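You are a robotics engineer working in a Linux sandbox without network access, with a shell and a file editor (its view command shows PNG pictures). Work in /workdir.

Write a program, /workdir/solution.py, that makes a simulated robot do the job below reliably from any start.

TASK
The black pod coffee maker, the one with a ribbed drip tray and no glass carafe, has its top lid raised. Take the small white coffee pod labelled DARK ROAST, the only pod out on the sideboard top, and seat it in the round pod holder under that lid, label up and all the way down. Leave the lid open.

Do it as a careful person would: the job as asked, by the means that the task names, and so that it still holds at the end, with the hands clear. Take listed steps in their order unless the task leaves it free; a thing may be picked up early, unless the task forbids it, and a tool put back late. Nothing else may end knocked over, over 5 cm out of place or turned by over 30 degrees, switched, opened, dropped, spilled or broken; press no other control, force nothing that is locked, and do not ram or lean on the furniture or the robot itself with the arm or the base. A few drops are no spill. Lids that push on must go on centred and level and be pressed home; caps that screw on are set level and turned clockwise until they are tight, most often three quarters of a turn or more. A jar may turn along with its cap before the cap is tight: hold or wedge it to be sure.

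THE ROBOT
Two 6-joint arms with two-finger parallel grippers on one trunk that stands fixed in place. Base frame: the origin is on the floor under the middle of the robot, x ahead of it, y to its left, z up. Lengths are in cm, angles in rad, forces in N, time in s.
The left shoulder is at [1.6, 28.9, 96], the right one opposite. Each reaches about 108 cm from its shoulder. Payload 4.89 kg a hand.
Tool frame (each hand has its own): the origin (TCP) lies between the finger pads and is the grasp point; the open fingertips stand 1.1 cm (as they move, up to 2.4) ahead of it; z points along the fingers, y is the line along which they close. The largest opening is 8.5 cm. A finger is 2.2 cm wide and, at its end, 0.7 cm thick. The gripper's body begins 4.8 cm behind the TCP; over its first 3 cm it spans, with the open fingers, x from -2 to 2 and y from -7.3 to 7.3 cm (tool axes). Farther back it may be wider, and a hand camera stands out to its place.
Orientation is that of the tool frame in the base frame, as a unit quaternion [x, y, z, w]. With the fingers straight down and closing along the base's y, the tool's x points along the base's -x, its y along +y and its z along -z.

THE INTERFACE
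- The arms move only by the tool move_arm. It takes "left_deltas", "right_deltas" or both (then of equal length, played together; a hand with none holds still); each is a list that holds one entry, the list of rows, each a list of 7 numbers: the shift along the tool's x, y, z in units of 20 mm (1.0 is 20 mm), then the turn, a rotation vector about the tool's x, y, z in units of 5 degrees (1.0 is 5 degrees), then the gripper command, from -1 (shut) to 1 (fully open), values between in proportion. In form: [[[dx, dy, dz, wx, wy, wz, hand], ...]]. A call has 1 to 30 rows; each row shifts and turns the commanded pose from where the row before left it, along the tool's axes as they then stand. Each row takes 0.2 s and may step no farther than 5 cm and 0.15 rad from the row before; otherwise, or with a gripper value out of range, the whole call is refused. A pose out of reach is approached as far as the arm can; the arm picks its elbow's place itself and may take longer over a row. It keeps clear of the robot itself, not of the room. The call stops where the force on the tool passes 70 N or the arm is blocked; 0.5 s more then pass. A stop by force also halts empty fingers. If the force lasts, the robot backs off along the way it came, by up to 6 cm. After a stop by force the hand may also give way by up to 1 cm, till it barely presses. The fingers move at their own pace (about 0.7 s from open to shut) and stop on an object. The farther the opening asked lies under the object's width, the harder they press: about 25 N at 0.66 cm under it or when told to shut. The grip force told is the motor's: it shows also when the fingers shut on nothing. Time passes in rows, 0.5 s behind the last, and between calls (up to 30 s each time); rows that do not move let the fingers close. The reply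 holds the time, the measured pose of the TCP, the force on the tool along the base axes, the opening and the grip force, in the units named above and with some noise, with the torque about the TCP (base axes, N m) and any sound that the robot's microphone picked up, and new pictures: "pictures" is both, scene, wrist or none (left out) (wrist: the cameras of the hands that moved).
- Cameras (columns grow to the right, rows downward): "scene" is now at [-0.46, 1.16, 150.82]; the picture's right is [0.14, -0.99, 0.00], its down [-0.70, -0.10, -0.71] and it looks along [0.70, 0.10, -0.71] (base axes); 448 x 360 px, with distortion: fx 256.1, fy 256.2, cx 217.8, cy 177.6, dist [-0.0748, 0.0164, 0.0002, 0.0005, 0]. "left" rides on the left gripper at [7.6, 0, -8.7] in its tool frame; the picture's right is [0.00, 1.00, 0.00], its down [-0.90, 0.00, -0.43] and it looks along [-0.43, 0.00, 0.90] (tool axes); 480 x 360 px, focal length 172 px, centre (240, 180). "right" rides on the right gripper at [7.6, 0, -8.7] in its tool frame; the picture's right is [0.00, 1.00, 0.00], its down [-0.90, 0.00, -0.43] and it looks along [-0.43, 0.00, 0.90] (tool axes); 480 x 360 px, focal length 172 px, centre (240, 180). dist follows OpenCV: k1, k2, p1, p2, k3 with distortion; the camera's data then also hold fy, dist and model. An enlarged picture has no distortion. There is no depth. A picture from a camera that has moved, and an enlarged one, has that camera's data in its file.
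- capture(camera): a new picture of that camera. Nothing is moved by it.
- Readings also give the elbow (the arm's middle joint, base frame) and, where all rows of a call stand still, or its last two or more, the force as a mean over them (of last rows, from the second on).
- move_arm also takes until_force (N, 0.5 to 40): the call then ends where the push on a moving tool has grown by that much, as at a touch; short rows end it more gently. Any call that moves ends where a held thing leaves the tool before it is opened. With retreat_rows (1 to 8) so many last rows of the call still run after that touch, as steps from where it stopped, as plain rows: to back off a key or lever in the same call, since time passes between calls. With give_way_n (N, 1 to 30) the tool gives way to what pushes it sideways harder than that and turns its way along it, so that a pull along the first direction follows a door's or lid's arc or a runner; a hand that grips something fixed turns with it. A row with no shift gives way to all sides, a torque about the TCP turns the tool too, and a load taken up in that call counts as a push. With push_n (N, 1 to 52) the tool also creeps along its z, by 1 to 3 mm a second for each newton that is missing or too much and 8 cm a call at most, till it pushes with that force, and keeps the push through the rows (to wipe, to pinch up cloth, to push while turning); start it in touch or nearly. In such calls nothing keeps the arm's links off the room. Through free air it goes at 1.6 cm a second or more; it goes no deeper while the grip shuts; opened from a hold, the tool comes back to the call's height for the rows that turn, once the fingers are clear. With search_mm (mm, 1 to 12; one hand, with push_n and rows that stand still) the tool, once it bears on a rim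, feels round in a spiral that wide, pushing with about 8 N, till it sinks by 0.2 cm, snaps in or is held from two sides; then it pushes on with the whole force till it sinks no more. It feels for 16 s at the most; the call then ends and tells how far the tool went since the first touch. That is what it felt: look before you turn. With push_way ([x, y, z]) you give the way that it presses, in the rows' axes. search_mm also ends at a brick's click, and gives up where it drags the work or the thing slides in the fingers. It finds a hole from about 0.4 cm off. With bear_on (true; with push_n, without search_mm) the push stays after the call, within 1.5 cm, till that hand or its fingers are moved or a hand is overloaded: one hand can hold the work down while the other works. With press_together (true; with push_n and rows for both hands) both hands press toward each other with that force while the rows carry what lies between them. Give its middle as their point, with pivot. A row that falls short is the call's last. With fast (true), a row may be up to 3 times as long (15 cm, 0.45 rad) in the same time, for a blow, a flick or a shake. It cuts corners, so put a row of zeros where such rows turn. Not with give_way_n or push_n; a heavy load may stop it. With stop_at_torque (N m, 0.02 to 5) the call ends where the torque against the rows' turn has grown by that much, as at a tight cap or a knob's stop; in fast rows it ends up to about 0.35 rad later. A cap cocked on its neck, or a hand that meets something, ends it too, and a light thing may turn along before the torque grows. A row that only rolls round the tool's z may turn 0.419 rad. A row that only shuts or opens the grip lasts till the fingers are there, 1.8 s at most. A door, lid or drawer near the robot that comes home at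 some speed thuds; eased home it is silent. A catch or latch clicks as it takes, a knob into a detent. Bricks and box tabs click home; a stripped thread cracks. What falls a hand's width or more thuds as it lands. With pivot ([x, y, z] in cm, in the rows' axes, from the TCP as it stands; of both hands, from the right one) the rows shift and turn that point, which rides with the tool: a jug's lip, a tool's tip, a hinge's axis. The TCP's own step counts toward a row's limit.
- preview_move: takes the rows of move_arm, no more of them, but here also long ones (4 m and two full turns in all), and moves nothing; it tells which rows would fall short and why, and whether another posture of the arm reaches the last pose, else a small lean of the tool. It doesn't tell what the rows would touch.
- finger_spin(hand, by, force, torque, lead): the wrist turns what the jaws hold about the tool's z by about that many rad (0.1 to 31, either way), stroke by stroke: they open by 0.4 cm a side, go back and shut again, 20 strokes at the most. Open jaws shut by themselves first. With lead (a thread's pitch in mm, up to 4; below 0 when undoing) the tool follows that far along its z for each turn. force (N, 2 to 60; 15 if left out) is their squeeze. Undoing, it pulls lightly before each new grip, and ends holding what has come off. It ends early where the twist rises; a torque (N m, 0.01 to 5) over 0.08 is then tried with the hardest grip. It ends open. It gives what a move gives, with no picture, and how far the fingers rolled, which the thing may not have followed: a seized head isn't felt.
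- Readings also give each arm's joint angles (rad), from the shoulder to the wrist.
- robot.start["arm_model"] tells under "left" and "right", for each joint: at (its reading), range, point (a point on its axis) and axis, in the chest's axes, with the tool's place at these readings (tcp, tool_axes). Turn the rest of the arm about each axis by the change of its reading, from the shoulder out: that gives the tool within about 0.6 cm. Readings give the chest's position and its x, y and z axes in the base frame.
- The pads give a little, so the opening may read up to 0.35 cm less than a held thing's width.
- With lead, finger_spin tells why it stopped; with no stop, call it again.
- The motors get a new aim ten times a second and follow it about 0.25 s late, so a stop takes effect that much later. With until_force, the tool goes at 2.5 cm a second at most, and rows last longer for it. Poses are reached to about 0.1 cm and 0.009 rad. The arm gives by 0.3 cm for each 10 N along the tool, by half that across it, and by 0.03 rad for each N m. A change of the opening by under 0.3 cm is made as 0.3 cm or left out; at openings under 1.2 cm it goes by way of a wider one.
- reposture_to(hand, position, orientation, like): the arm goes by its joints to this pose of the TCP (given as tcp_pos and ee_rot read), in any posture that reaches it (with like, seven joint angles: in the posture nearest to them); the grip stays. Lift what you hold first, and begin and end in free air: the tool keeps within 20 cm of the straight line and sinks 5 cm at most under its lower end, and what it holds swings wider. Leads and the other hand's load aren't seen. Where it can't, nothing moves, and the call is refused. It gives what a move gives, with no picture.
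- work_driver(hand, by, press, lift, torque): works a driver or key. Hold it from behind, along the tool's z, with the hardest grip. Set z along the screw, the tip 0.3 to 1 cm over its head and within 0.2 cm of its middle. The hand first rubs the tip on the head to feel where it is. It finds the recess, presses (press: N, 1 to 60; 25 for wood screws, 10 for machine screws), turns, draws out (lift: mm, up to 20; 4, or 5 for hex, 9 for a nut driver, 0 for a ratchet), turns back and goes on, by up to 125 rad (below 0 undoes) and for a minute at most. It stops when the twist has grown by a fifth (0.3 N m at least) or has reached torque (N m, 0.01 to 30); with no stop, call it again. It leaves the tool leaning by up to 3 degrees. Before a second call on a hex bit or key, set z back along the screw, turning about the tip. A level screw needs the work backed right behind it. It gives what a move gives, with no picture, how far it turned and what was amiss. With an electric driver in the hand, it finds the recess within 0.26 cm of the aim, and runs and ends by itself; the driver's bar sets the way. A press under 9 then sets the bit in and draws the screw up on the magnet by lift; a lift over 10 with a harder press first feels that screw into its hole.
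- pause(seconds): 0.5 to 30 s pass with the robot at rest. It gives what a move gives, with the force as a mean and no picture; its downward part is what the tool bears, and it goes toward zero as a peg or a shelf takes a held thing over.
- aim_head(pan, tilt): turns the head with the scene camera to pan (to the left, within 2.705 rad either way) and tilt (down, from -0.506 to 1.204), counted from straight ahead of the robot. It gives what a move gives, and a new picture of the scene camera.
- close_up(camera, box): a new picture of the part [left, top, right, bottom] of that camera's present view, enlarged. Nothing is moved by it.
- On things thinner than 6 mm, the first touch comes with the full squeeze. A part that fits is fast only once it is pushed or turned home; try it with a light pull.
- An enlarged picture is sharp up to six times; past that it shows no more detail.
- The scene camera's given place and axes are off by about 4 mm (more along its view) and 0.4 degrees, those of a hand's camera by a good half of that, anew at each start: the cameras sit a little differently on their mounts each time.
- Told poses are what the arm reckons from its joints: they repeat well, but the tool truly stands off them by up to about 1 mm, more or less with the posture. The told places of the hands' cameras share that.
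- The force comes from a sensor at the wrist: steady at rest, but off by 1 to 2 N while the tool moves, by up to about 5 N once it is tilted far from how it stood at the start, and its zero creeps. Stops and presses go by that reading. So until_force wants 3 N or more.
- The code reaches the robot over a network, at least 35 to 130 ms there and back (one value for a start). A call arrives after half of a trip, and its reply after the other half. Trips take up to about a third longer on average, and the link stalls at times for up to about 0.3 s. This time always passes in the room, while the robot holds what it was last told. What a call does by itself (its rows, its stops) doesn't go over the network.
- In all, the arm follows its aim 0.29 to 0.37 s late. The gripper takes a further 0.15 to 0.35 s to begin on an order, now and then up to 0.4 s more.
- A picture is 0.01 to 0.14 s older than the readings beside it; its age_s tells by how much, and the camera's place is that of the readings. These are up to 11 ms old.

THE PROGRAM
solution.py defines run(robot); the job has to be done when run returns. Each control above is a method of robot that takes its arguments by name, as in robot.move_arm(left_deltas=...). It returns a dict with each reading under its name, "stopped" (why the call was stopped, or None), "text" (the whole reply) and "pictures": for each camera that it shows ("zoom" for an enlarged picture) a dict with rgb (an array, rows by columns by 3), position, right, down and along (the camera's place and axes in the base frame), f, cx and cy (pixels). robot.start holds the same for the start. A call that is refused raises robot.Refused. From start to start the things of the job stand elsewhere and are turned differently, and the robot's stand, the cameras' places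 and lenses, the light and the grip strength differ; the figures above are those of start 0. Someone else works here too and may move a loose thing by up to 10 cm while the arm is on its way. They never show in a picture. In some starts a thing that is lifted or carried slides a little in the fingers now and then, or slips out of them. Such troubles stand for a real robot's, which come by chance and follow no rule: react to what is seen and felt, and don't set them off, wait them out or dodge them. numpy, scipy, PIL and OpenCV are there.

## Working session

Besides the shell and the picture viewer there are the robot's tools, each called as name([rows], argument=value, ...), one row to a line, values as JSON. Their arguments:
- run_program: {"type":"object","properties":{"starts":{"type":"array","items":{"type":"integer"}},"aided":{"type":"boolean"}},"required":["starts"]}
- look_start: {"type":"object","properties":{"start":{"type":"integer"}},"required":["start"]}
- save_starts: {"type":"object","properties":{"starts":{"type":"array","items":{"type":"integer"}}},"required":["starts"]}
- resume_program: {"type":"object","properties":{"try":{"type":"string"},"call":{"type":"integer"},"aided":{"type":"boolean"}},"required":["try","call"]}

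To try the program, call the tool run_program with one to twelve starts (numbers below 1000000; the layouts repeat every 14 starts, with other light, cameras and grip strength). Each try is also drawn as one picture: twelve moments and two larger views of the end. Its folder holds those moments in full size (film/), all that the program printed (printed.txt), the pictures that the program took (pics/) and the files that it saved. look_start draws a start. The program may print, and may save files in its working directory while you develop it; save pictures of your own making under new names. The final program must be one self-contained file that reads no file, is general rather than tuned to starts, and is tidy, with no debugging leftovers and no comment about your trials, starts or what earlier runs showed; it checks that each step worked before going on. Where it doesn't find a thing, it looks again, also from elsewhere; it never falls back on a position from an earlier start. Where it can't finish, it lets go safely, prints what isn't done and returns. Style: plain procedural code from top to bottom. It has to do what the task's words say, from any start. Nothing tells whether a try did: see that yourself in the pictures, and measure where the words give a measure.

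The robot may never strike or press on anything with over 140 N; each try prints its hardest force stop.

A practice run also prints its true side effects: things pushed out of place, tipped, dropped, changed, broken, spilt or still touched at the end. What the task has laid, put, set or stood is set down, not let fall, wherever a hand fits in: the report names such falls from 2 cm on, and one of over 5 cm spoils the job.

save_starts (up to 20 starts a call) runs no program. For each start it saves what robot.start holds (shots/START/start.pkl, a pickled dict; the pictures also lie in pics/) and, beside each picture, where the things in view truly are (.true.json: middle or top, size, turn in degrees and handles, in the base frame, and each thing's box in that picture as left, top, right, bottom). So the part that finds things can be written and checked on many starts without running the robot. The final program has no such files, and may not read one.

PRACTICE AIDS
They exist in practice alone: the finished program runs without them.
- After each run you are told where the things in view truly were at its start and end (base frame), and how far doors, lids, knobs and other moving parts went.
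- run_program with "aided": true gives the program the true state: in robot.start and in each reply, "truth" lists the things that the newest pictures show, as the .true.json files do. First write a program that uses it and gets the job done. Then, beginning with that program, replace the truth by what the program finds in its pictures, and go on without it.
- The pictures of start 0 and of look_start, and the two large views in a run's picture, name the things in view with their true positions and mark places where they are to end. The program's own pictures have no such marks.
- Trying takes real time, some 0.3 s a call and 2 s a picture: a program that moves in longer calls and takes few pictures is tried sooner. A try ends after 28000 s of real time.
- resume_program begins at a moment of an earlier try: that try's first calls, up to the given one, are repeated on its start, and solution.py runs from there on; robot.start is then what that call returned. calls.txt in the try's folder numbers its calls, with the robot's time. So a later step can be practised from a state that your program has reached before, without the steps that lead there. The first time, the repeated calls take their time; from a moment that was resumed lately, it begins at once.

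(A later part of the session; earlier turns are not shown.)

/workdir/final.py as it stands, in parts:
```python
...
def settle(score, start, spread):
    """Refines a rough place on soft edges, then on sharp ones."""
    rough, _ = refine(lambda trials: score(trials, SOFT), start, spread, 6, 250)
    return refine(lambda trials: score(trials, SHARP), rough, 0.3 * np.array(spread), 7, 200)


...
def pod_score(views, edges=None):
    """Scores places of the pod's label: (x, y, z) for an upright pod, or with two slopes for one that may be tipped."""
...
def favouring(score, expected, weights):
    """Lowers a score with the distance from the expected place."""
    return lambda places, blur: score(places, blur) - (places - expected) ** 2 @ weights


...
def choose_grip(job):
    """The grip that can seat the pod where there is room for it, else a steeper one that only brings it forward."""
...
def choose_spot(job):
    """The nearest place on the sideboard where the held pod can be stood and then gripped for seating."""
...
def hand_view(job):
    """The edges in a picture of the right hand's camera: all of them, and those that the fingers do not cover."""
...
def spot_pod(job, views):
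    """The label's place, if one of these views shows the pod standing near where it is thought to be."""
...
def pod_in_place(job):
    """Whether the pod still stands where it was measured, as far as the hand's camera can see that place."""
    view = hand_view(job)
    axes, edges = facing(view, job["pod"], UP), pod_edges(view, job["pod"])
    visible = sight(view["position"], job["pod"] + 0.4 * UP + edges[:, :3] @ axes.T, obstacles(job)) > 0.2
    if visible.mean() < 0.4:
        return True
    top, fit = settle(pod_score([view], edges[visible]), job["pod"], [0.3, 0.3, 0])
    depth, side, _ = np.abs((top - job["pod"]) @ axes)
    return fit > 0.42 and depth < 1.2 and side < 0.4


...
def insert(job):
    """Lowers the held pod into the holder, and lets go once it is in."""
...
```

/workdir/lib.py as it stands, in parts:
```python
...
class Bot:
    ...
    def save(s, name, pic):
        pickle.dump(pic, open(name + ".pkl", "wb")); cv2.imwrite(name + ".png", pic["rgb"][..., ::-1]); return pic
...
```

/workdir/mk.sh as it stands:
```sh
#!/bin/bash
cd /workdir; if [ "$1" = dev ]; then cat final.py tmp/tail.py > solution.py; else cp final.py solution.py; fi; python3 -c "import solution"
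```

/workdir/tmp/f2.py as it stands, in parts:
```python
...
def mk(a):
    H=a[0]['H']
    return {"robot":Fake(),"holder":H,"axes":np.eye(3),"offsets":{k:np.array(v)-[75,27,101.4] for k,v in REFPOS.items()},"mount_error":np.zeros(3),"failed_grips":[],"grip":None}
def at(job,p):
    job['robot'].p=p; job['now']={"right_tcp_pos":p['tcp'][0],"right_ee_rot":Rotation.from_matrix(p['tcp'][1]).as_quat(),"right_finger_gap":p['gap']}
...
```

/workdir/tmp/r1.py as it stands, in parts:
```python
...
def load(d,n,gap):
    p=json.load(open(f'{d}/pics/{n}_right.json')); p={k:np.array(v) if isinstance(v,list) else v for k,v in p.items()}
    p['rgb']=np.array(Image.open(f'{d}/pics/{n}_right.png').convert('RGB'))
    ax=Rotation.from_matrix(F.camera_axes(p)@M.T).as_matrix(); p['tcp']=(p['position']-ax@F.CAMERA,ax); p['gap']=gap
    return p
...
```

```bash
cd /workdir && cp final.py tmp/final_v1.py && python3 - <<'E'
s=open('final.py').read()
a='''    top, fit = settle(pod_score([view], edges[visible]), job["pod"], [0.3, 0.3, 0])
    depth, side, _ = np.abs((top - job["pod"]) @ axes)
    return fit > 0.42 and depth < 1.2 and side < 0.4
'''
b='''    bright = pod_score([view], edges[visible])
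    shaded = favouring(pod_score([view], edges[visible] * [1, 1, 1, 1, 1, 1, 0]), job["pod"], [0.12, 0.12, 0])
    for score, least in ((bright, 0.42), (shaded, 0.33)):     # in shade, it may be darker than what lies behind it
        top, fit = settle(score, job["pod"], [0.3, 0.3, 0])
        depth, side, _ = np.abs((top - job["pod"]) @ axes)
        if fit > least and depth < 1.2 and side < 0.4:
            return True
    return False
'''
assert s.count(a)==1
open('final.py','w').write(s.replace(a,b))
E
python3 tmp/r1.py | tail -15; python3 tmp/f2.py; ./mk.sh dev
python3 - <<'E'
from PIL import Image, ImageDraw
import glob
fs=sorted(glob.glob('/workdir/runs/027_start105/pics/*_right.png'))[3:23]
W,H=280,210
im=Image.new('RGB',(W*5,H*4))
for i,f in enumerate(fs):
    p=Image.open(f).convert('RGB').crop((80,30,400,270)).resize((W,H)); ImageDraw.Draw(p).text((4,4),f[-13:-10],fill='yellow')
    im.paste(p,(i%5*W,i//5*H))
im.save('/workdir/tmp/s105.png')
E
```

```text
023 [ 63.41 -20.53  74.40]
   027 True [-0.57  0.00  0.00] 0.78 cam z 75.74
   030 True [-0.52 -0.02  0.00] 0.57 cam z 74.06
   032 True [-0.31 -0.02  0.00] 0.38 cam z 72.4
042 [ 63.45 -20.53  74.40]
   048 True [-0.50 -0.03  0.00] 0.78 cam z 75.72
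   050 True [-0.53 -0.03  0.00] 0.55 cam z 73.98
   052 True [-0.29 -0.04  0.00] 0.39 cam z 72.43
105 [ 62.44 -22.49  74.40]
   108 True [-0.33 -0.00  0.00] 0.82 cam z 75.59
   111 True [-0.24  0.01  0.00] 0.53 cam z 74.04
120 [ 62.44 -22.50  74.40]
   123 True [-0.48  0.01  0.00] 0.79 cam z 75.63
   125 True [-0.50  0.01  0.00] 0.8 cam z 74.07
   128 True [-0.30  0.03  0.00] 0.44 cam z 72.46
('absent', False, np.False_) 143 mean [ 0.06] min [-0.15] max [ 0.46]
('absent', False, np.True_) 196 mean [ 0.05] min [-0.14] max [ 0.31]
('absent', True, np.False_) 2 mean [ 0.57] min [ 0.48] max [ 0.65]
('absent', True, np.True_) 3 mean [ 0.55] min [ 0.47] max [ 0.72]
('near0', 'hidden')    9 mean [ 0.00] min [ 0] max [ 0]
('near0', True, np.False_) 3 mean [ 0.10  0.14  0.86] min [ 0.03  0.12  0.83] max [ 0.19  0.16  0.88]
('near0', True, np.True_) 14 mean [ 0.30  0.09  0.66] min [ 0.03  0.00  0.51] max [ 0.65  0.25  0.82]
('near3', 'hidden')    3 mean [ 0.00] min [ 0] max [ 0]
('near3', True, np.False_) 9 mean [ 0.14  0.05  0.83] min [ 0.01  0.01  0.78] max [ 0.24  0.13  0.90]
('near3', True, np.True_) 14 mean [ 0.26  0.10  0.86] min [ 0.00  0.03  0.73] max [ 0.55  0.23  0.91]
('near6', 'hidden')    2 mean [ 0.00] min [ 0] max [ 0]
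('near6', True, np.False_) 10 mean [ 0.09  0.07  0.79] min [ 0.01  0.00  0.71] max [ 0.22  0.22  0.89]
('near6', True, np.True_) 21 mean [ 0.21  0.09  0.88] min [ 0.00  0.00  0.77] max [ 0.74  0.22  0.93]
```

View /workdir/tmp/s105.png

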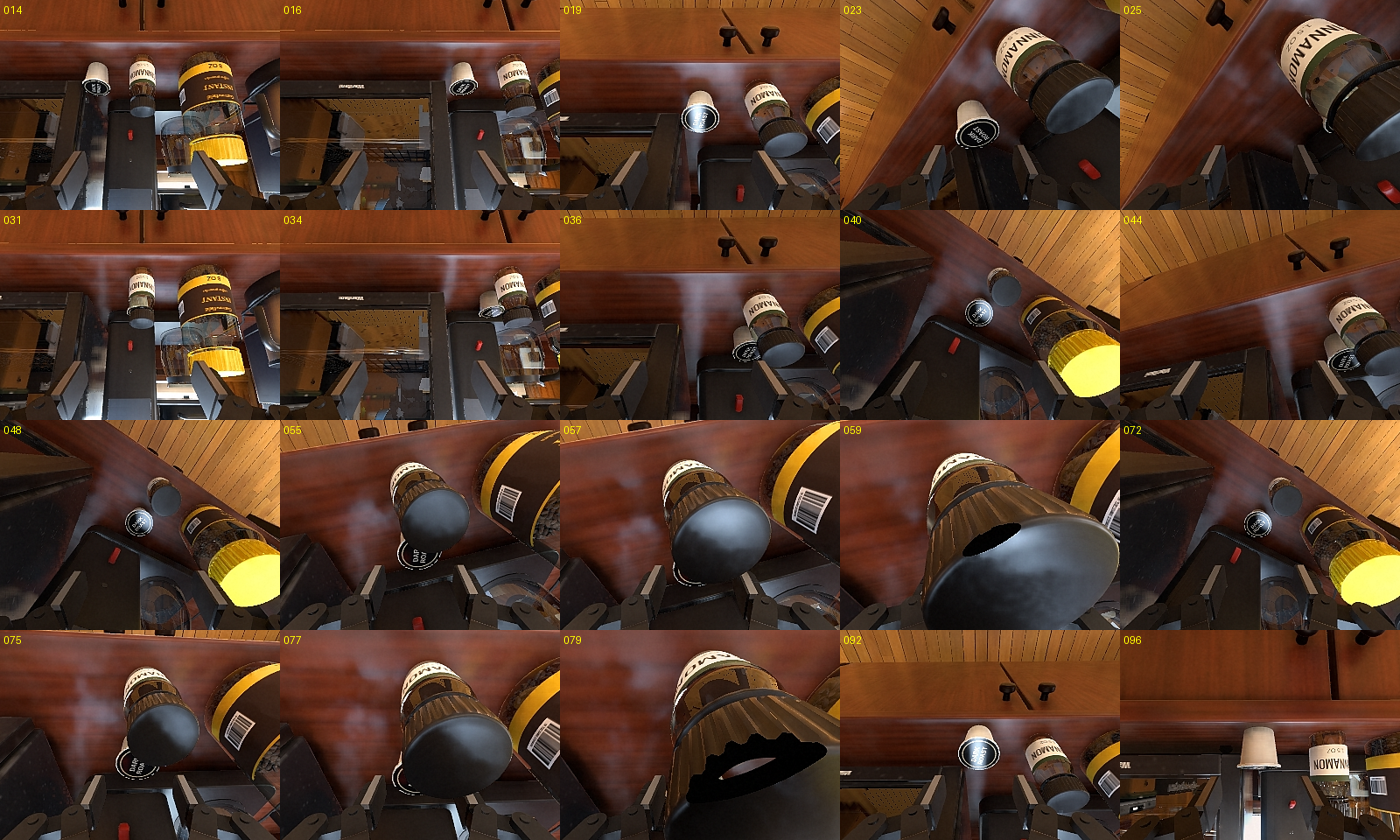

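```bash
cd /workdir && sed -n 19,30p runs/027_start105/calls.txt | tr '\n' ';'; cat > tmp/r3.py <<'E'
import sys; sys.path.insert(0,'/workdir'); sys.path.insert(0,'/workdir/tmp')
import numpy as np, final as F
from f2 import mk, at
from r1 import load
d='runs/027_start105'; job=mk([{'H':np.array([75,22,101.4])}])
for n in ('048','072'):
    job['pod']=np.array([75,-21,74.4]); at(job,load(d,n,5.8)); top=F.spot_pod(job,[F.hand_view(job)]); job['pod']=top
    g=F.choose_grip(job); job['grip']=g; print(n,top,g['angles'],g['room'],F.choose_spot(job))
for n in ('059','079'):
    p=load(d,n,5.8); print(n,p['tcp'][0],F.Rotation.from_matrix(p['tcp'][1]).as_euler('ZXY',degrees=True))
E
python3 tmp/r3.py
```

```text
19 33.9 s capture;20 36.1 s move_arm;21 36.2 s capture;22 38.4 s move_arm;23 40.1 s move_arm;24 42.6 s move_arm;25 44.1 s move_arm;26 44.2 s capture;27 46.2 s move_arm;28 46.3 s capture;29 49.5 s move_arm;30 49.6 s capture;048 [ 75.11 -20.76  74.40] [-19.74   9.94  11.23  -0.02] 0.9127710471855439 [ 67.50 -28.76  74.40]
072 [ 75.58 -20.93  74.40] [  0.59  14.96   2.81   0.14] 0.7558870959481205 [ 67.50 -28.93  74.40]
059 [ 75.18 -20.54  74.45] [ -7.30  11.59 169.50]
079 [ 75.62 -20.72  74.48] [   2.40    3.36  165.78]
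```

```bash
cd /workdir && sed -i 's/"failed_grips":\[\],"grip":None}/"failed_grips":[],"grip":None,"pod":np.zeros(3)}/' tmp/m3.py && time timeout 560 python3 tmp/m3.py 150 2>&1 | tail -50
```

```text
old Counter({'ok': 77, 'direct': 45, 'stuck': 22, 'no room': 6})
new Counter({'ok': 99, 'direct': 45, 'no room': 6}) time 1.5709435939788818
(75, 32) [77.2 -9.4] no room no room 0
(75, 27) [77.1 -9.3] no room no room 0
(80, 32) [ 77.6 -22.9] no room no room 0
(75, 22) [ 77.3 -10. ] no room no room 0
(75, 32) [77.2 -9.4] no room no room 0
(70, 27) [ 77.2 -23. ] no room no room 0
real	4m13.637s
user	8m1.249s
sys	0m15.348s
```

```bash
cd /workdir && awk 'length>120{print FILENAME": "FNR": "length}' final.py; ./mk.sh dev
```

```text
(no output)
```

resume_program(try="runs/027_start105", call=27)

```text
start 105: the program ran to its end; ended at 171 s after 66 calls; force stops 0; side effects: none; picture: runs/028_start105/film.png
truly, at the start (base frame, cm): coffee pod middle [70.5, -28.4, 72.2], turned 165.0 degrees; cup size dial middle [66.6, 34.0, 91.0], turned to 0.0 degrees (shut 0.0, open 100.0); frother lid middle [72.0, 7.5, 86.6], turned -90.0 degrees; microwave start button middle [64.7, 54.4, 120.8], slid to -0.0 (shut 0.0, open 0.2)
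truly, at the end (base frame, cm): coffee pod middle [75.2, 22.0, 99.4], turned 166.0 degrees
truly, parts that move: cup size dial turns from 0 (shut) to 100 (open) degrees: 0 at the start, 0 to 0 on the way, 0 at the end; microwave start button slides from 0 (shut) to 2 (open) mm: -0 at the start, -0 to -0 on the way, -0 at the end; microwave stop button slides from 0 (shut) to 2 (open) mm: -0 at the start, -0 to -0 on the way, -0 at the end; pod coffee maker lid turns from 0 (shut) to 100 (open) degrees: 100 at the start, 100 to 100 on the way, 100 at the end; brew button slides from 0 (shut) to 2 (open) mm: -0 at the start, -0 to -0 on the way, -0 at the end; filter basket slides from 0 (shut) to 115 (open) mm: 0 at the start, 0 to 0 on the way, 0 at the end; toaster oven door turns from 0 (shut) to 88 (open) degrees: -0 at the start, -0 to -0 on the way, -0 at the end; toaster oven temperature dial turns from 0 (shut) to 270 (open) degrees: 0 at the start, 0 to 0 on the way, 0 at the end
The pod is seated in the holder, label up.
```

resume_program(try="runs/027_start108", call=20)

```text
start 108: the program ran to its end; ended at 109 s after 42 calls; force stops 0; side effects: none; picture: runs/029_start108/film.png
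truly, at the start (base frame, cm): coffee pod middle [62.0, -29.5, 72.2], turned 99.0 degrees; frother lid middle [67.0, 12.5, 86.6], turned -90.0 degrees; cup size dial middle [61.6, 39.0, 91.0], turned to 0.0 degrees (shut 0.0, open 100.0); coffee jar lid middle [65.5, -3.5, 86.6], turned -90.0 degrees; pod coffee maker lid middle [86.5, 27.0, 112.9], turned to 100.0 degrees (shut 0.0, open 100.0)
truly, at the end (base frame, cm): coffee pod middle [70.5, 27.5, 99.4], turned 110.0 degrees; cup size dial middle [61.6, 39.0, 91.0], turned to 0.0 degrees (shut 0.0, open 100.0)
truly, parts that move: cup size dial turns from 0 (shut) to 100 (open) degrees: 0 at the start, 0 to 0 on the way, 0 at the end; pod coffee maker lid turns from 0 (shut) to 100 (open) degrees: 100 at the start, 100 to 100 on the way, 100 at the end; brew button slides from 0 (shut) to 2 (open) mm: -0 at the start, -0 to -0 on the way, -0 at the end; filter basket slides from 0 (shut) to 115 (open) mm: 0 at the start, 0 to 0 on the way, 0 at the end; toaster oven door turns from 0 (shut) to 88 (open) degrees: -0 at the start, -0 to -0 on the way, -0 at the end; toaster oven temperature dial turns from 0 (shut) to 270 (open) degrees: 0 at the start, 0 to 0 on the way, 0 at the end; toaster oven timer dial turns from 0 (shut) to 270 (open) degrees: 0 at the start, 0 to 0 on the way, 0 at the end; brew switch turns from 0 (shut) to 50 (open) degrees: -0 at the start, -0 to -0 on the way, -0 at the end
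The pod is seated in the holder, label up.
```

```bash
cd /workdir; sed -n '/^ *insert:/,/check_seat -> /p' runs/029_start108/log.txt | cut -c1-170; grep -h -A3 "measure_hold ->" runs/02[1-9]_*/log.txt | grep "until_force': 4" | sed 's/.*err \[\(.*\)\] F \[\(.*\)\] gap.*/\1/' | awk -F, '{printf "%s", $3}'; echo; python3 - <<'E'
from PIL import Image, ImageDraw
import glob
fs=sorted(glob.glob('/workdir/runs/029_start108/pics/*_right.png'))[-3:]+sorted(glob.glob('/workdir/runs/028_start105/pics/*_right.png'))[-3:]
W,H=440,330
im=Image.new('RGB',(W*3,H*2))
for i,f in enumerate(fs):
    p=Image.open(f).convert('RGB').crop((140,70,340,220)).resize((W,H),Image.LANCZOS); im.paste(p,(i%3*W,i//3*H))
im.save('/workdir/tmp/e108.png')
E
```

```text
 insert:
  move ([58.66, -21.33, 96.23], [40.0, -0.0, 123.0]) err [0.06, -0.03, 0.0] F [0.1, 1.8, -1.1] gap 4.97 t 82.6 {'until_force': 8} 
  move ([66.42, 23.33, 110.77], [45.0, 0.0, 123.0]) err [0.03, -0.04, -0.07] F [-0.1, 1.4, -0.3] gap 4.97 t 87.9 2.2 
  move ([69.37, 26.31, 108.05], [45.0, 0.0, 123.0]) err [0.02, -0.02, 0.09] F [-0.7, 1.4, -0.7] gap 4.97 t 89.5 2.2 
   search -> ([70.0, 27.1, 108.62, -0.08, -0.02], 0.74)
  measure_hold -> ([70.0, 27.1, 108.62], [-0.08, -0.02, 1.0])
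  move ([69.29, 26.17, 108.14], [46.0, -0.0, 123.0]) err [0.01, 0.01, -0.01] F [-0.3, 1.4, -1.0] gap 4.97 t 90.7 {'until_force': 8} 
  move ([69.29, 26.17, 100.92], [46.0, -0.0, 123.0]) err [0.0, -0.0, 1.91] F [0.0, 2.5, 0.9] gap 4.97 t 93.9 {'until_force': 4} stopped in row 2 (right hand): the force o
  move ([69.29, 26.17, 102.98], [46.0, -0.0, 123.0]) err [-0.01, 0.02, -0.03] F [-0.1, 1.8, -0.4] gap 4.97 t 95.1 4.4 
  set_gap 5.6 -> 5.59
  move ([69.31, 26.18, 107.04], [46.0, -0.0, 123.0]) err [0.0, 0.04, -0.09] F [-0.4, 1.5, -0.7] gap 5.64 t 97.7 2.2 
 check_seat:
   move ([69.04, 25.98, 109.9], [45.0, 0.0, 123.0]) err [0.0, -0.02, 0.07] F [-0.2, 1.5, -1.1] gap 5.64 t 99.1 4.4 
   set_gap 8.5 -> 8.53
   move ([66.56, 23.47, 115.4], [45.0, 0.0, 123.0]) err [-0.07, 0.02, 0.01] F [-0.5, 1.8, -0.5] gap 8.53 t 102.0 4.4 
   set_gap 8.5 -> 8.53
   search -> ([70.62, 27.71, 101.53, -0.02, -0.02], 0.87)
  seated_label -> ([70.62, 27.71, 101.53], 1.75)
 check_seat -> True
 0.95 1.76 1.7 1.73 1.57 1.6 1.81 1.74 1.7 1.18 1.75 1.55 1.74 0.67 1.34 1.67 1.94 0.83 1.92 1.25 1.8 1.49 1.22 4.38 0.77 0.27 1.84 1.78 1.57 1.7 1.91
```

View /workdir/tmp/e108.png

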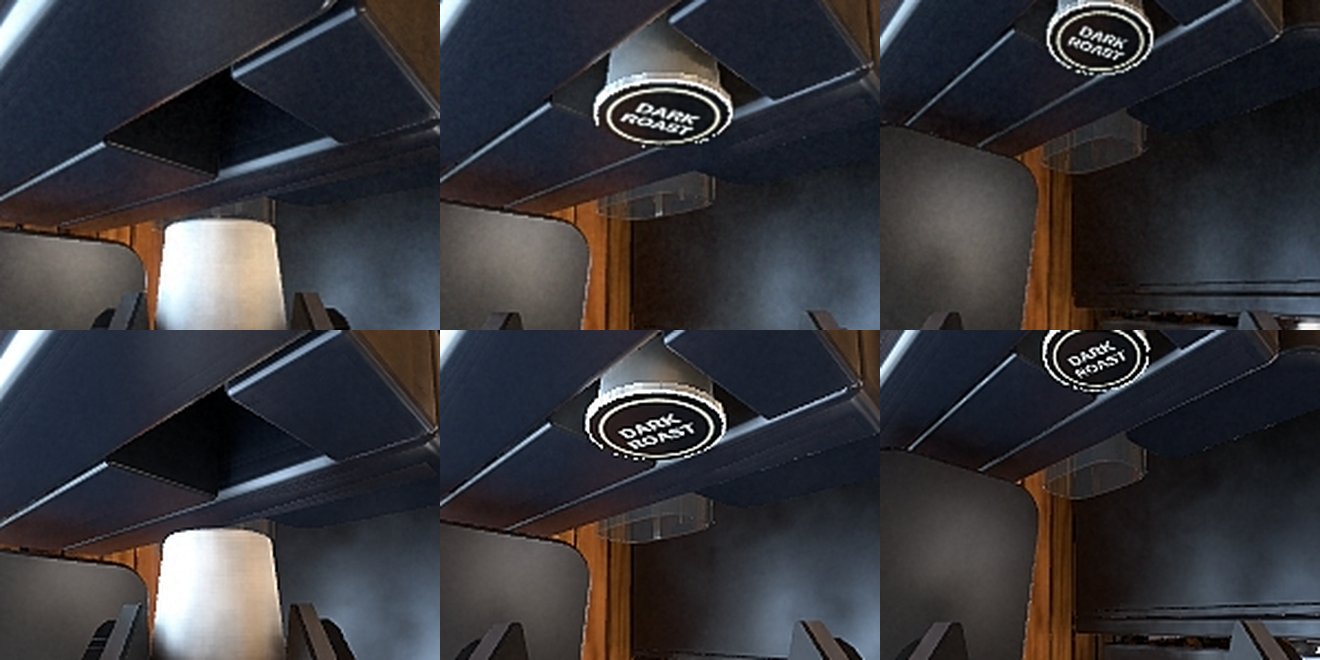

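```bash
cd /workdir && cat > tmp/r4.py <<'E'
import glob,re,sys,numpy as np
np.set_printoptions(precision=2,suppress=True,linewidth=200,sign=' ',floatmode='fixed')
num=lambda l:[float(x) for x in re.findall(r'-?\d+\.\d+',l)]
R=[]
for f in sorted(sum([glob.glob(f'runs/{p}_*/log.txt') for p in sys.argv[1:]],[])):
    L=open(f).read().split('\n')
    s=[k for k,l in enumerate(L) if 'seated_label -> ([' in l]; h=[k for k,l in enumerate(L) if 'measure_hold -> ([' in l]
    if not s or not h: continue
    k=h[-1]; hold=num(L[k]); p0=np.array(num(L[k-2])[:3])+num(L[k-2])[6:9]; hov=np.array(num(L[k+1])[:3]); drop=num(L[k+2])[8]
    top=np.array(hold[:2])+hov[:2]-p0[:2]      # where the label was at the release
    seat=np.array(num(L[s[0]])[:2]); T=np.array([[1,1],[-1,1]])/2**.5
    R.append([*T@(seat-top),*T@hold[3:5],drop])
R=np.array(R); print(len(R)); print(R[np.argsort(R[:,0])].T)
for c,t in ((0,2),(1,3)):
    A=np.column_stack([np.ones(len(R)),R[:,t],R[:,4]-1.5]); w=np.linalg.lstsq(A,R[:,c],rcond=None)[0]; print(w,'sd',R[:,c].std().round(2),'->',(R[:,c]-A@w).std().round(2))
E
python3 tmp/r4.py 021 022 023 024 025 026 028 029
```

```text
27
[[ 0.08  0.11  0.17  0.22  0.24  0.28  0.30  0.31  0.31  0.31  0.35  0.36  0.39  0.40  0.46  0.46  0.48  0.49  0.50  0.51  0.52  0.59  0.65  0.65  0.66  0.81  1.03]
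 [ 0.18  0.30  0.13  0.15  0.08 -0.13  0.10  0.10  0.07 -0.01 -0.04 -0.11 -0.04  0.10  0.21 -0.12  0.30 -0.11  0.02  0.14 -0.05 -0.01  0.04 -0.03  0.06 -0.33  0.01]
 [-0.02 -0.04  0.01 -0.04 -0.01 -0.06  0.04  0.04 -0.01 -0.02  0.00 -0.06 -0.02 -0.04 -0.03 -0.01 -0.04 -0.02 -0.06 -0.01 -0.04 -0.03 -0.05 -0.01 -0.03 -0.04 -0.07]
 [-0.05 -0.06 -0.06 -0.06  0.01  0.01 -0.03 -0.04 -0.01 -0.04  0.00  0.00 -0.01 -0.04 -0.06  0.01 -0.07  0.06  0.00 -0.05  0.01  0.04 -0.05  0.01 -0.04  0.04  0.04]
 [ 1.55  1.78  1.74  1.92  0.77  1.80  1.57  1.49  1.60  1.70  0.95  1.22  1.34  1.74  1.81  1.18  1.75  1.94  0.67  1.25  0.83  1.57  1.70  0.27  1.67  1.84  1.91]]
[ 0.35 -3.24 -0.04] sd 0.21 -> 0.19
[-0.01 -2.88 -0.01] sd 0.14 -> 0.08
```

```bash
cd /workdir && ./mk.sh && cmp final.py solution.py && md5sum solution.py && grep -c -E "truth|open\(|FAULT|DEV|_log" solution.py
```

```text
5ee8d14260930b6f08e040b70bcbac75  solution.py
0
```

run_program(starts=[112,113,114,115,116,117,118,119,120,121,122,123])

```text
start 112: the program ran to its end; ended at 71 s after 40 calls; force stops 0; side effects: none; picture: runs/030_start112/film.png
truly, at the start (base frame, cm): coffee pod middle [73.5, -30.1, 72.2], turned 30.0 degrees
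truly, at the end (base frame, cm): coffee pod middle [80.2, 32.2, 99.4], turned 72.0 degrees; microwave start button middle [69.7, 64.5, 120.8], slid to -0.0 (shut 0.0, open 0.2)
truly, parts that move: microwave start button slides from 0 (shut) to 2 (open) mm: -0 at the start, -0 to -0 on the way, -0 at the end; pod coffee maker lid turns from 0 (shut) to 100 (open) degrees: 100 at the start, 100 to 100 on the way, 100 at the end; cup size dial turns from 0 (shut) to 100 (open) degrees: 0 at the start, 0 to 0 on the way, 0 at the end; brew button slides from 0 (shut) to 2 (open) mm: -0 at the start, -0 to -0 on the way, -0 at the end; filter basket slides from 0 (shut) to 115 (open) mm: 0 at the start, 0 to 0 on the way, 0 at the end; microwave stop button slides from 0 (shut) to 2 (open) mm: -0 at the start, -0 to -0 on the way, -0 at the end; microwave time dial turns from 0 (shut) to 330 (open) degrees: 0 at the start, 0 to 0 on the way, 0 at the end; toaster oven door turns from 0 (shut) to 88 (open) degrees: -0 at the start, -0 to -0 on the way, -0 at the end
The pod is seated in the holder, label up.

start 113: the program ran to its end; ended at 71 s after 41 calls; force stops 0; side effects: none; picture: runs/030_start113/film.png
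truly, at the start (base frame, cm): coffee pod middle [66.7, -44.8, 72.2], turned -5.0 degrees; cup size dial middle [66.6, 34.0, 91.0], turned to 0.0 degrees (shut 0.0, open 100.0); coffee jar lid middle [70.5, -8.5, 86.6], turned -90.0 degrees; frother lid middle [72.0, 7.5, 86.6], turned -90.0 degrees
truly, at the end (base frame, cm): coffee pod middle [75.4, 21.9, 99.4], turned 39.0 degrees; microwave start button middle [64.7, 54.4, 120.8], slid to -0.0 (shut 0.0, open 0.2); microwave stop button middle [64.7, 58.8, 120.8], slid to -0.0 (shut 0.0, open 0.2); microwave time dial middle [63.8, 56.6, 131.4], turned to 0.0 degrees (shut 0.0, open 330.0)
truly, parts that move: cup size dial turns from 0 (shut) to 100 (open) degrees: 0 at the start, 0 to 0 on the way, 0 at the end; microwave start button slides from 0 (shut) to 2 (open) mm: -0 at the start, -0 to -0 on the way, -0 at the end; microwave stop button slides from 0 (shut) to 2 (open) mm: -0 at the start, -0 to -0 on the way, -0 at the end; microwave time dial turns from 0 (shut) to 330 (open) degrees: 0 at the start, 0 to 0 on the way, 0 at the end; pod coffee maker lid turns from 0 (shut) to 100 (open) degrees: 100 at the start, 100 to 100 on the way, 100 at the end; brew button slides from 0 (shut) to 2 (open) mm: -0 at the start, -0 to -0 on the way, -0 at the end; filter basket slides from 0 (shut) to 115 (open) mm: 0 at the start, 0 to 0 on the way, 0 at the end; toaster oven door turns from 0 (shut) to 88 (open) degrees: -0 at the start, -0 to -0 on the way, -0 at the end
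The pod is seated in the holder, label up.

start 114: the program ran to its end; ended at 123 s after 69 calls; force stops 0; side effects: none; picture: runs/030_start114/film.png
truly, at the start (base frame, cm): coffee pod middle [64.9, -22.7, 72.2], turned -169.0 degrees; microwave start button middle [59.7, 59.5, 120.8], slid to -0.0 (shut 0.0, open 0.2); cup size dial middle [61.6, 39.0, 91.0], turned to 0.0 degrees (shut 0.0, open 100.0); microwave time dial middle [58.8, 61.7, 131.4], turned to 0.0 degrees (shut 0.0, open 330.0); pod coffee maker lid middle [86.5, 27.0, 112.9], turned to 100.0 degrees (shut 0.0, open 100.0); microwave stop button middle [59.7, 63.9, 120.8], slid to -0.0 (shut 0.0, open 0.2); frother lid middle [67.0, 12.5, 86.6], turned -90.0 degrees; brew button middle [62.5, 39.0, 83.0], slid to -0.0 (shut 0.0, open 0.2)
truly, at the end (base frame, cm): coffee pod middle [70.3, 27.3, 99.4], turned -178.0 degrees; microwave start button middle [59.7, 59.5, 120.8], slid to -0.0 (shut 0.0, open 0.2); microwave stop button middle [59.7, 63.9, 120.8], slid to -0.0 (shut 0.0, open 0.2); cup size dial middle [61.6, 39.0, 91.0], turned to 0.0 degrees (shut 0.0, open 100.0)
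truly, parts that move: microwave start button slides from 0 (shut) to 2 (open) mm: -0 at the start, -0 to -0 on the way, -0 at the end; cup size dial turns from 0 (shut) to 100 (open) degrees: 0 at the start, 0 to 0 on the way, 0 at the end; microwave time dial turns from 0 (shut) to 330 (open) degrees: 0 at the start, 0 to 0 on the way, 0 at the end; pod coffee maker lid turns from 0 (shut) to 100 (open) degrees: 100 at the start, 100 to 100 on the way, 100 at the end; microwave stop button slides from 0 (shut) to 2 (open) mm: -0 at the start, -0 to -0 on the way, -0 at the end; brew button slides from 0 (shut) to 2 (open) mm: -0 at the start, -0 to -0 on the way, -0 at the end; filter basket slides from 0 (shut) to 115 (open) mm: 0 at the start, 0 to 0 on the way, 0 at the end; brew switch turns from 0 (shut) to 50 (open) degrees: -0 at the start, -0 to -0 on the way, -0 at the end
Trying again: the pod is no longer where it was seen.
The pod is seated in the holder, label up.

start 115: the program ran to its end; ended at 114 s after 67 calls; force stops 0; side effects: none; picture: runs/030_start115/film.png
truly, at the start (base frame, cm): coffee pod middle [66.8, -25.3, 72.2], turned 101.0 degrees; cup size dial middle [66.6, 39.0, 91.0], turned to 0.0 degrees (shut 0.0, open 100.0)
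truly, at the end (base frame, cm): coffee pod middle [75.2, 27.2, 99.4], turned 108.0 degrees; microwave start button middle [64.7, 59.4, 120.8], slid to -0.0 (shut 0.0, open 0.2); microwave time dial middle [63.8, 61.6, 131.4], turned to 0.0 degrees (shut 0.0, open 330.0); microwave stop button middle [64.7, 63.8, 120.8], slid to -0.0 (shut 0.0, open 0.2)
truly, parts that move: cup size dial turns from 0 (shut) to 100 (open) degrees: 0 at the start, 0 to 0 on the way, 0 at the end; microwave start button slides from 0 (shut) to 2 (open) mm: -0 at the start, -0 to -0 on the way, -0 at the end; microwave time dial turns from 0 (shut) to 330 (open) degrees: 0 at the start, 0 to 0 on the way, 0 at the end; microwave stop button slides from 0 (shut) to 2 (open) mm: -0 at the start, -0 to -0 on the way, -0 at the end; pod coffee maker lid turns from 0 (shut) to 100 (open) degrees: 100 at the start, 100 to 100 on the way, 100 at the end; brew button slides from 0 (shut) to 2 (open) mm: -0 at the start, -0 to -0 on the way, -0 at the end; filter basket slides from 0 (shut) to 115 (open) mm: 0 at the start, 0 to 0 on the way, 0 at the end; brew switch turns from 0 (shut) to 50 (open) degrees: -0 at the start, -0 to -0 on the way, -0 at the end
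Trying again: the pod is no longer where it was seen.
The pod is seated in the holder, label up.

start 116: the program ran to its end; ended at 72 s after 41 calls; force stops 0; side effects: none; picture: runs/030_start116/film.png
truly, at the start (base frame, cm): coffee pod middle [62.3, -41.3, 72.2], turned -177.0 degrees
truly, at the end (base frame, cm): coffee pod middle [70.2, 27.2, 99.4], turned -125.0 degrees; microwave start button middle [59.7, 59.4, 120.8], slid to -0.0 (shut 0.0, open 0.2); microwave time dial middle [58.8, 61.6, 131.4], turned to 0.0 degrees (shut 0.0, open 330.0); microwave stop button middle [59.7, 63.8, 120.8], slid to -0.0 (shut 0.0, open 0.2); cup size dial middle [61.6, 39.0, 91.0], turned to 0.0 degrees (shut 0.0, open 100.0)
truly, parts that move: microwave start button slides from 0 (shut) to 2 (open) mm: -0 at the start, -0 to -0 on the way, -0 at the end; microwave time dial turns from 0 (shut) to 330 (open) degrees: 0 at the start, 0 to 0 on the way, 0 at the end; microwave stop button slides from 0 (shut) to 2 (open) mm: -0 at the start, -0 to -0 on the way, -0 at the end; cup size dial turns from 0 (shut) to 100 (open) degrees: 0 at the start, 0 to 0 on the way, 0 at the end; pod coffee maker lid turns from 0 (shut) to 100 (open) degrees: 100 at the start, 100 to 100 on the way, 100 at the end; brew button slides from 0 (shut) to 2 (open) mm: -0 at the start, -0 to -0 on the way, -0 at the end; filter basket slides from 0 (shut) to 115 (open) mm: 0 at the start, 0 to 0 on the way, 0 at the end; toaster oven door turns from 0 (shut) to 88 (open) degrees: -0 at the start, -0 to -0 on the way, -0 at the end
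The pod is seated in the holder, label up.

start 117: the program ran to its end; ended at 71 s after 40 calls; force stops 0; side effects: none; picture: runs/030_start117/film.png
truly, at the start (base frame, cm): coffee pod middle [67.9, -34.9, 72.2], turned 9.0 degrees
truly, at the end (base frame, cm): coffee pod middle [75.0, 22.1, 99.4], turned 54.0 degrees; microwave start button middle [64.7, 54.4, 120.8], slid to -0.0 (shut 0.0, open 0.2); microwave stop button middle [64.7, 58.8, 120.8], slid to -0.0 (shut 0.0, open 0.2); microwave time dial middle [63.8, 56.6, 131.4], turned to 0.0 degrees (shut 0.0, open 330.0)
truly, parts that move: microwave start button slides from 0 (shut) to 2 (open) mm: -0 at the start, -0 to -0 on the way, -0 at the end; microwave stop button slides from 0 (shut) to 2 (open) mm: -0 at the start, -0 to -0 on the way, -0 at the end; microwave time dial turns from 0 (shut) to 330 (open) degrees: 0 at the start, 0 to 0 on the way, 0 at the end; pod coffee maker lid turns from 0 (shut) to 100 (open) degrees: 100 at the start, 100 to 100 on the way, 100 at the end; cup size dial turns from 0 (shut) to 100 (open) degrees: 0 at the start, 0 to 0 on the way, 0 at the end; brew button slides from 0 (shut) to 2 (open) mm: -0 at the start, -0 to -0 on the way, -0 at the end; filter basket slides from 0 (shut) to 115 (open) mm: 0 at the start, 0 to 0 on the way, 0 at the end; brew switch turns from 0 (shut) to 50 (open) degrees: -0 at the start, -0 to -0 on the way, -0 at the end
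The pod is seated in the holder, label up.

start 118: the program ran to its end; ended at 101 s after 56 calls; force stops 0; side effects: none; picture: runs/030_start118/film.png
truly, at the start (base frame, cm): coffee pod middle [70.9, -21.6, 72.2], turned -171.0 degrees; coffee jar lid middle [70.5, -3.5, 86.6], turned -90.0 degrees; spice jar cap middle [69.0, -15.0, 79.3], turned -90.0 degrees; microwave start button middle [64.7, 59.4, 120.8], slid to -0.0 (shut 0.0, open 0.2)
truly, at the end (base frame, cm): coffee pod middle [75.2, 26.9, 99.4], turned -125.0 degrees; microwave start button middle [64.7, 59.4, 120.8], slid to -0.0 (shut 0.0, open 0.2); microwave time dial middle [63.8, 61.6, 131.4], turned to 0.0 degrees (shut 0.0, open 330.0); microwave stop button middle [64.7, 63.8, 120.8], slid to -0.0 (shut 0.0, open 0.2)
truly, parts that move: microwave start button slides from 0 (shut) to 2 (open) mm: -0 at the start, -0 to -0 on the way, -0 at the end; microwave time dial turns from 0 (shut) to 330 (open) degrees: 0 at the start, 0 to 0 on the way, 0 at the end; microwave stop button slides from 0 (shut) to 2 (open) mm: -0 at the start, -0 to -0 on the way, -0 at the end; pod coffee maker lid turns from 0 (shut) to 100 (open) degrees: 100 at the start, 100 to 100 on the way, 100 at the end; cup size dial turns from 0 (shut) to 100 (open) degrees: 0 at the start, 0 to 0 on the way, 0 at the end; brew button slides from 0 (shut) to 2 (open) mm: -0 at the start, -0 to -0 on the way, -0 at the end; filter basket slides from 0 (shut) to 115 (open) mm: 0 at the start, 0 to 0 on the way, 0 at the end; brew switch turns from 0 (shut) to 50 (open) degrees: -0 at the start, -0 to -0 on the way, -0 at the end
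The pod is seated in the holder, label up.

start 119: the program ran to its end; ended at 98 s after 55 calls; force stops 0; side effects: none; picture: runs/030_start119/film.png
truly, at the start (base frame, cm): coffee pod middle [70.5, -28.4, 72.2], turned 165.0 degrees; coffee jar lid middle [70.5, -8.5, 86.6], turned -90.0 degrees; spice jar cap middle [69.0, -20.0, 79.3], turned -90.0 degrees; filter basket middle [88.2, -7.8, 94.6], slid to 0.0 (shut 0.0, open 11.5)
truly, at the end (base frame, cm): coffee pod middle [75.1, 22.0, 99.4], turned -162.0 degrees; microwave start button middle [64.7, 54.4, 120.8], slid to -0.0 (shut 0.0, open 0.2); microwave stop button middle [64.7, 58.8, 120.8], slid to -0.0 (shut 0.0, open 0.2); microwave time dial middle [63.8, 56.6, 131.4], turned to 0.0 degrees (shut 0.0, open 330.0)
truly, parts that move: filter basket slides from 0 (shut) to 115 (open) mm: 0 at the start, 0 to 0 on the way, 0 at the end; microwave start button slides from 0 (shut) to 2 (open) mm: -0 at the start, -0 to -0 on the way, -0 at the end; microwave stop button slides from 0 (shut) to 2 (open) mm: -0 at the start, -0 to -0 on the way, -0 at the end; microwave time dial turns from 0 (shut) to 330 (open) degrees: 0 at the start, 0 to 0 on the way, 0 at the end; pod coffee maker lid turns from 0 (shut) to 100 (open) degrees: 100 at the start, 100 to 100 on the way, 100 at the end; cup size dial turns from 0 (shut) to 100 (open) degrees: 0 at the start, 0 to 0 on the way, 0 at the end; brew button slides from 0 (shut) to 2 (open) mm: -0 at the start, -0 to -0 on the way, -0 at the end; brew switch turns from 0 (shut) to 50 (open) degrees: -0 at the start, -0 to -0 on the way, -0 at the end
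The pod is seated in the holder, label up.

start 120: the program ran to its end; ended at 69 s after 40 calls; force stops 0; side effects: none; picture: runs/030_start120/film.png
truly, at the start (base frame, cm): coffee pod middle [67.1, -22.4, 72.2], turned 30.0 degrees; microwave start button middle [64.7, 64.4, 120.8], slid to -0.0 (shut 0.0, open 0.2); cup size dial middle [66.6, 44.0, 91.0], turned to 0.0 degrees (shut 0.0, open 100.0); microwave time dial middle [63.8, 66.6, 131.4], turned to 0.0 degrees (shut 0.0, open 330.0); pod coffee maker lid middle [91.5, 32.0, 112.9], turned to 100.0 degrees (shut 0.0, open 100.0)
truly, at the end (base frame, cm): coffee pod middle [75.5, 32.4, 99.4], turned 72.0 degrees; microwave start button middle [64.7, 64.4, 120.8], slid to -0.0 (shut 0.0, open 0.2); microwave time dial middle [63.8, 66.6, 131.4], turned to 0.0 degrees (shut 0.0, open 330.0); microwave stop button middle [64.7, 68.8, 120.8], slid to -0.0 (shut 0.0, open 0.2)
truly, parts that move: microwave start button slides from 0 (shut) to 2 (open) mm: -0 at the start, -0 to -0 on the way, -0 at the end; cup size dial turns from 0 (shut) to 100 (open) degrees: 0 at the start, 0 to 0 on the way, 0 at the end; microwave time dial turns from 0 (shut) to 330 (open) degrees: 0 at the start, 0 to 0 on the way, 0 at the end; pod coffee maker lid turns from 0 (shut) to 100 (open) degrees: 100 at the start, 100 to 100 on the way, 100 at the end; microwave stop button slides from 0 (shut) to 2 (open) mm: -0 at the start, -0 to -0 on the way, -0 at the end; brew button slides from 0 (shut) to 2 (open) mm: -0 at the start, -0 to -0 on the way, -0 at the end; filter basket slides from 0 (shut) to 115 (open) mm: 0 at the start, 0 to 0 on the way, 0 at the end; brew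 switch turns from 0 (shut) to 50 (open) degrees: -0 at the start, -0 to -0 on the way, -0 at the end
The pod is seated in the holder, label up.

start 121: the program ran to its end; ended at 129 s after 70 calls; force stops 0; side effects: none; picture: runs/030_start121/film.png
truly, at the start (base frame, cm): coffee pod middle [71.7, -23.4, 72.2], turned 132.0 degrees; cup size dial middle [66.6, 39.0, 91.0], turned to 0.0 degrees (shut 0.0, open 100.0); microwave start button middle [64.7, 59.4, 120.8], slid to -0.0 (shut 0.0, open 0.2); coffee jar lid middle [70.5, -3.5, 86.6], turned -90.0 degrees; brew button middle [67.6, 39.0, 83.0], slid to -0.0 (shut 0.0, open 0.2); frother lid middle [72.0, 12.5, 86.6], turned -90.0 degrees; pod coffee maker lid middle [91.5, 27.0, 112.9], turned to 100.0 degrees (shut 0.0, open 100.0); spice jar cap middle [69.0, -15.0, 79.3], turned -90.0 degrees
truly, at the end (base frame, cm): coffee pod middle [75.7, 27.2, 99.4], turned -164.0 degrees; microwave start button middle [64.7, 59.4, 120.8], slid to -0.0 (shut 0.0, open 0.2); microwave time dial middle [63.8, 61.6, 131.4], turned to 0.0 degrees (shut 0.0, open 330.0); microwave stop button middle [64.7, 63.8, 120.8], slid to -0.0 (shut 0.0, open 0.2)
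truly, parts that move: cup size dial turns from 0 (shut) to 100 (open) degrees: 0 at the start, 0 to 0 on the way, 0 at the end; microwave start button slides from 0 (shut) to 2 (open) mm: -0 at the start, -0 to -0 on the way, -0 at the end; brew button slides from 0 (shut) to 2 (open) mm: -0 at the start, -0 to -0 on the way, -0 at the end; pod coffee maker lid turns from 0 (shut) to 100 (open) degrees: 100 at the start, 100 to 100 on the way, 100 at the end; microwave time dial turns from 0 (shut) to 330 (open) degrees: 0 at the start, 0 to 0 on the way, 0 at the end; microwave stop button slides from 0 (shut) to 2 (open) mm: -0 at the start, -0 to -0 on the way, -0 at the end; filter basket slides from 0 (shut) to 115 (open) mm: 0 at the start, 0 to 0 on the way, 0 at the end; brew switch turns from 0 (shut) to 50 (open) degrees: -0 at the start, -0 to -0 on the way, -0 at the end
Trying again: the pod is no longer where it was seen.
The pod is seated in the holder, label up.

start 122: the program ran to its end; ended at 68 s after 40 calls; force stops 0; side effects: none; picture: runs/030_start122/film.png
truly, at the start (base frame, cm): coffee pod middle [62.0, -29.5, 72.2], turned 99.0 degrees; cup size dial middle [61.6, 39.0, 91.0], turned to 0.0 degrees (shut 0.0, open 100.0); frother lid middle [67.0, 12.5, 86.6], turned -90.0 degrees; pod coffee maker lid middle [86.5, 27.0, 112.9], turned to 100.0 degrees (shut 0.0, open 100.0)
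truly, at the end (base frame, cm): coffee pod middle [69.7, 27.0, 99.4], turned 142.0 degrees; microwave start button middle [59.7, 59.5, 120.8], slid to -0.0 (shut 0.0, open 0.2); microwave time dial middle [58.8, 61.7, 131.4], turned to 0.0 degrees (shut 0.0, open 330.0); microwave stop button middle [59.7, 63.9, 120.8], slid to -0.0 (shut 0.0, open 0.2); cup size dial middle [61.6, 39.0, 91.0], turned to 0.0 degrees (shut 0.0, open 100.0)
truly, parts that move: cup size dial turns from 0 (shut) to 100 (open) degrees: 0 at the start, 0 to 0 on the way, 0 at the end; pod coffee maker lid turns from 0 (shut) to 100 (open) degrees: 100 at the start, 100 to 100 on the way, 100 at the end; microwave start button slides from 0 (shut) to 2 (open) mm: -0 at the start, -0 to -0 on the way, -0 at the end; microwave time dial turns from 0 (shut) to 330 (open) degrees: 0 at the start, 0 to 0 on the way, 0 at the end; microwave stop button slides from 0 (shut) to 2 (open) mm: -0 at the start, -0 to -0 on the way, -0 at the end; brew button slides from 0 (shut) to 2 (open) mm: -0 at the start, -0 to -0 on the way, -0 at the end; filter basket slides from 0 (shut) to 115 (open) mm: 0 at the start, 0 to 0 on the way, 0 at the end; brew switch turns from 0 (shut) to 50 (open) degrees: -0 at the start, -0 to -0 on the way, -0 at the end
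The pod is seated in the holder, label up.

start 123: the program ran to its end; ended at 103 s after 58 calls; force stops 0; side effects: none; picture: runs/030_start123/film.png
truly, at the start (base frame, cm): coffee pod middle [72.9, -22.0, 72.2], turned -171.0 degrees; cup size dial middle [66.6, 39.0, 91.0], turned to 0.0 degrees (shut 0.0, open 100.0); microwave start button middle [64.7, 59.4, 120.8], slid to -0.0 (shut 0.0, open 0.2); microwave time dial middle [63.8, 61.6, 131.4], turned to 0.0 degrees (shut 0.0, open 330.0); microwave stop button middle [64.7, 63.8, 120.8], slid to -0.0 (shut 0.0, open 0.2); pod coffee maker lid middle [91.5, 27.0, 112.9], turned to 100.0 degrees (shut 0.0, open 100.0); frother lid middle [72.0, 12.5, 86.6], turned -90.0 degrees; brew button middle [67.6, 39.0, 83.0], slid to -0.0 (shut 0.0, open 0.2)
truly, at the end (base frame, cm): coffee pod middle [75.0, 27.0, 99.4], turned -80.0 degrees; microwave start button middle [64.7, 59.4, 120.8], slid to -0.0 (shut 0.0, open 0.2); microwave time dial middle [63.8, 61.6, 131.4], turned to 0.0 degrees (shut 0.0, open 330.0); microwave stop button middle [64.7, 63.8, 120.8], slid to -0.0 (shut 0.0, open 0.2)
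truly, parts that move: cup size dial turns from 0 (shut) to 100 (open) degrees: 0 at the start, 0 to 0 on the way, 0 at the end; microwave start button slides from 0 (shut) to 2 (open) mm: -0 at the start, -0 to -0 on the way, -0 at the end; microwave time dial turns from 0 (shut) to 330 (open) degrees: 0 at the start, 0 to 0 on the way, 0 at the end; microwave stop button slides from 0 (shut) to 2 (open) mm: -0 at the start, -0 to -0 on the way, -0 at the end; pod coffee maker lid turns from 0 (shut) to 100 (open) degrees: 100 at the start, 100 to 100 on the way, 100 at the end; brew button slides from 0 (shut) to 2 (open) mm: -0 at the start, -0 to -0 on the way, -0 at the end; filter basket slides from 0 (shut) to 115 (open) mm: 0 at the start, 0 to 0 on the way, 0 at the end; brew switch turns from 0 (shut) to 50 (open) degrees: -0 at the start, -0 to -0 on the way, -0 at the end
The pod is seated in the holder, label up.
```

```bash
cd /workdir && cat > tmp/ends.py <<'E'
from PIL import Image, ImageDraw
import glob,sys
ds=sorted(glob.glob(f'/workdir/runs/{sys.argv[1]}_*')); W,H=240,170
im=Image.new('RGB',(W*6,H*((len(ds)+5)//6)))
for i,d in enumerate(ds):
    f=sorted(glob.glob(d+'/pics/*_right.png'))[-2]
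    p=Image.open(f).convert('RGB').crop((180,72,300,157)).resize((W,H),Image.LANCZOS); ImageDraw.Draw(p).text((4,4),d[-3:],fill='yellow'); im.paste(p,(i%6*W,i//6*H))
im.save(f'/workdir/tmp/ends_{sys.argv[1]}.png')
E
python3 tmp/ends.py 030; python3 - <<'E'
from PIL import Image, ImageDraw
import glob
W,H=200,150
im=Image.new('RGB',(W*8,H*3))
for r,s in enumerate((114,115,121)):
    for i,f in enumerate(sorted(glob.glob(f'/workdir/runs/030_start{s}/pics/*_right.png'))[4:12]):
        p=Image.open(f).convert('RGB').crop((80,30,400,270)).resize((W,H),Image.LANCZOS); ImageDraw.Draw(p).text((4,4),f'{s} '+f[-13:-10],fill='yellow'); im.paste(p,(i*W,r*H))
im.save('/workdir/tmp/retry.png')
E
```

```text
(no output)
```

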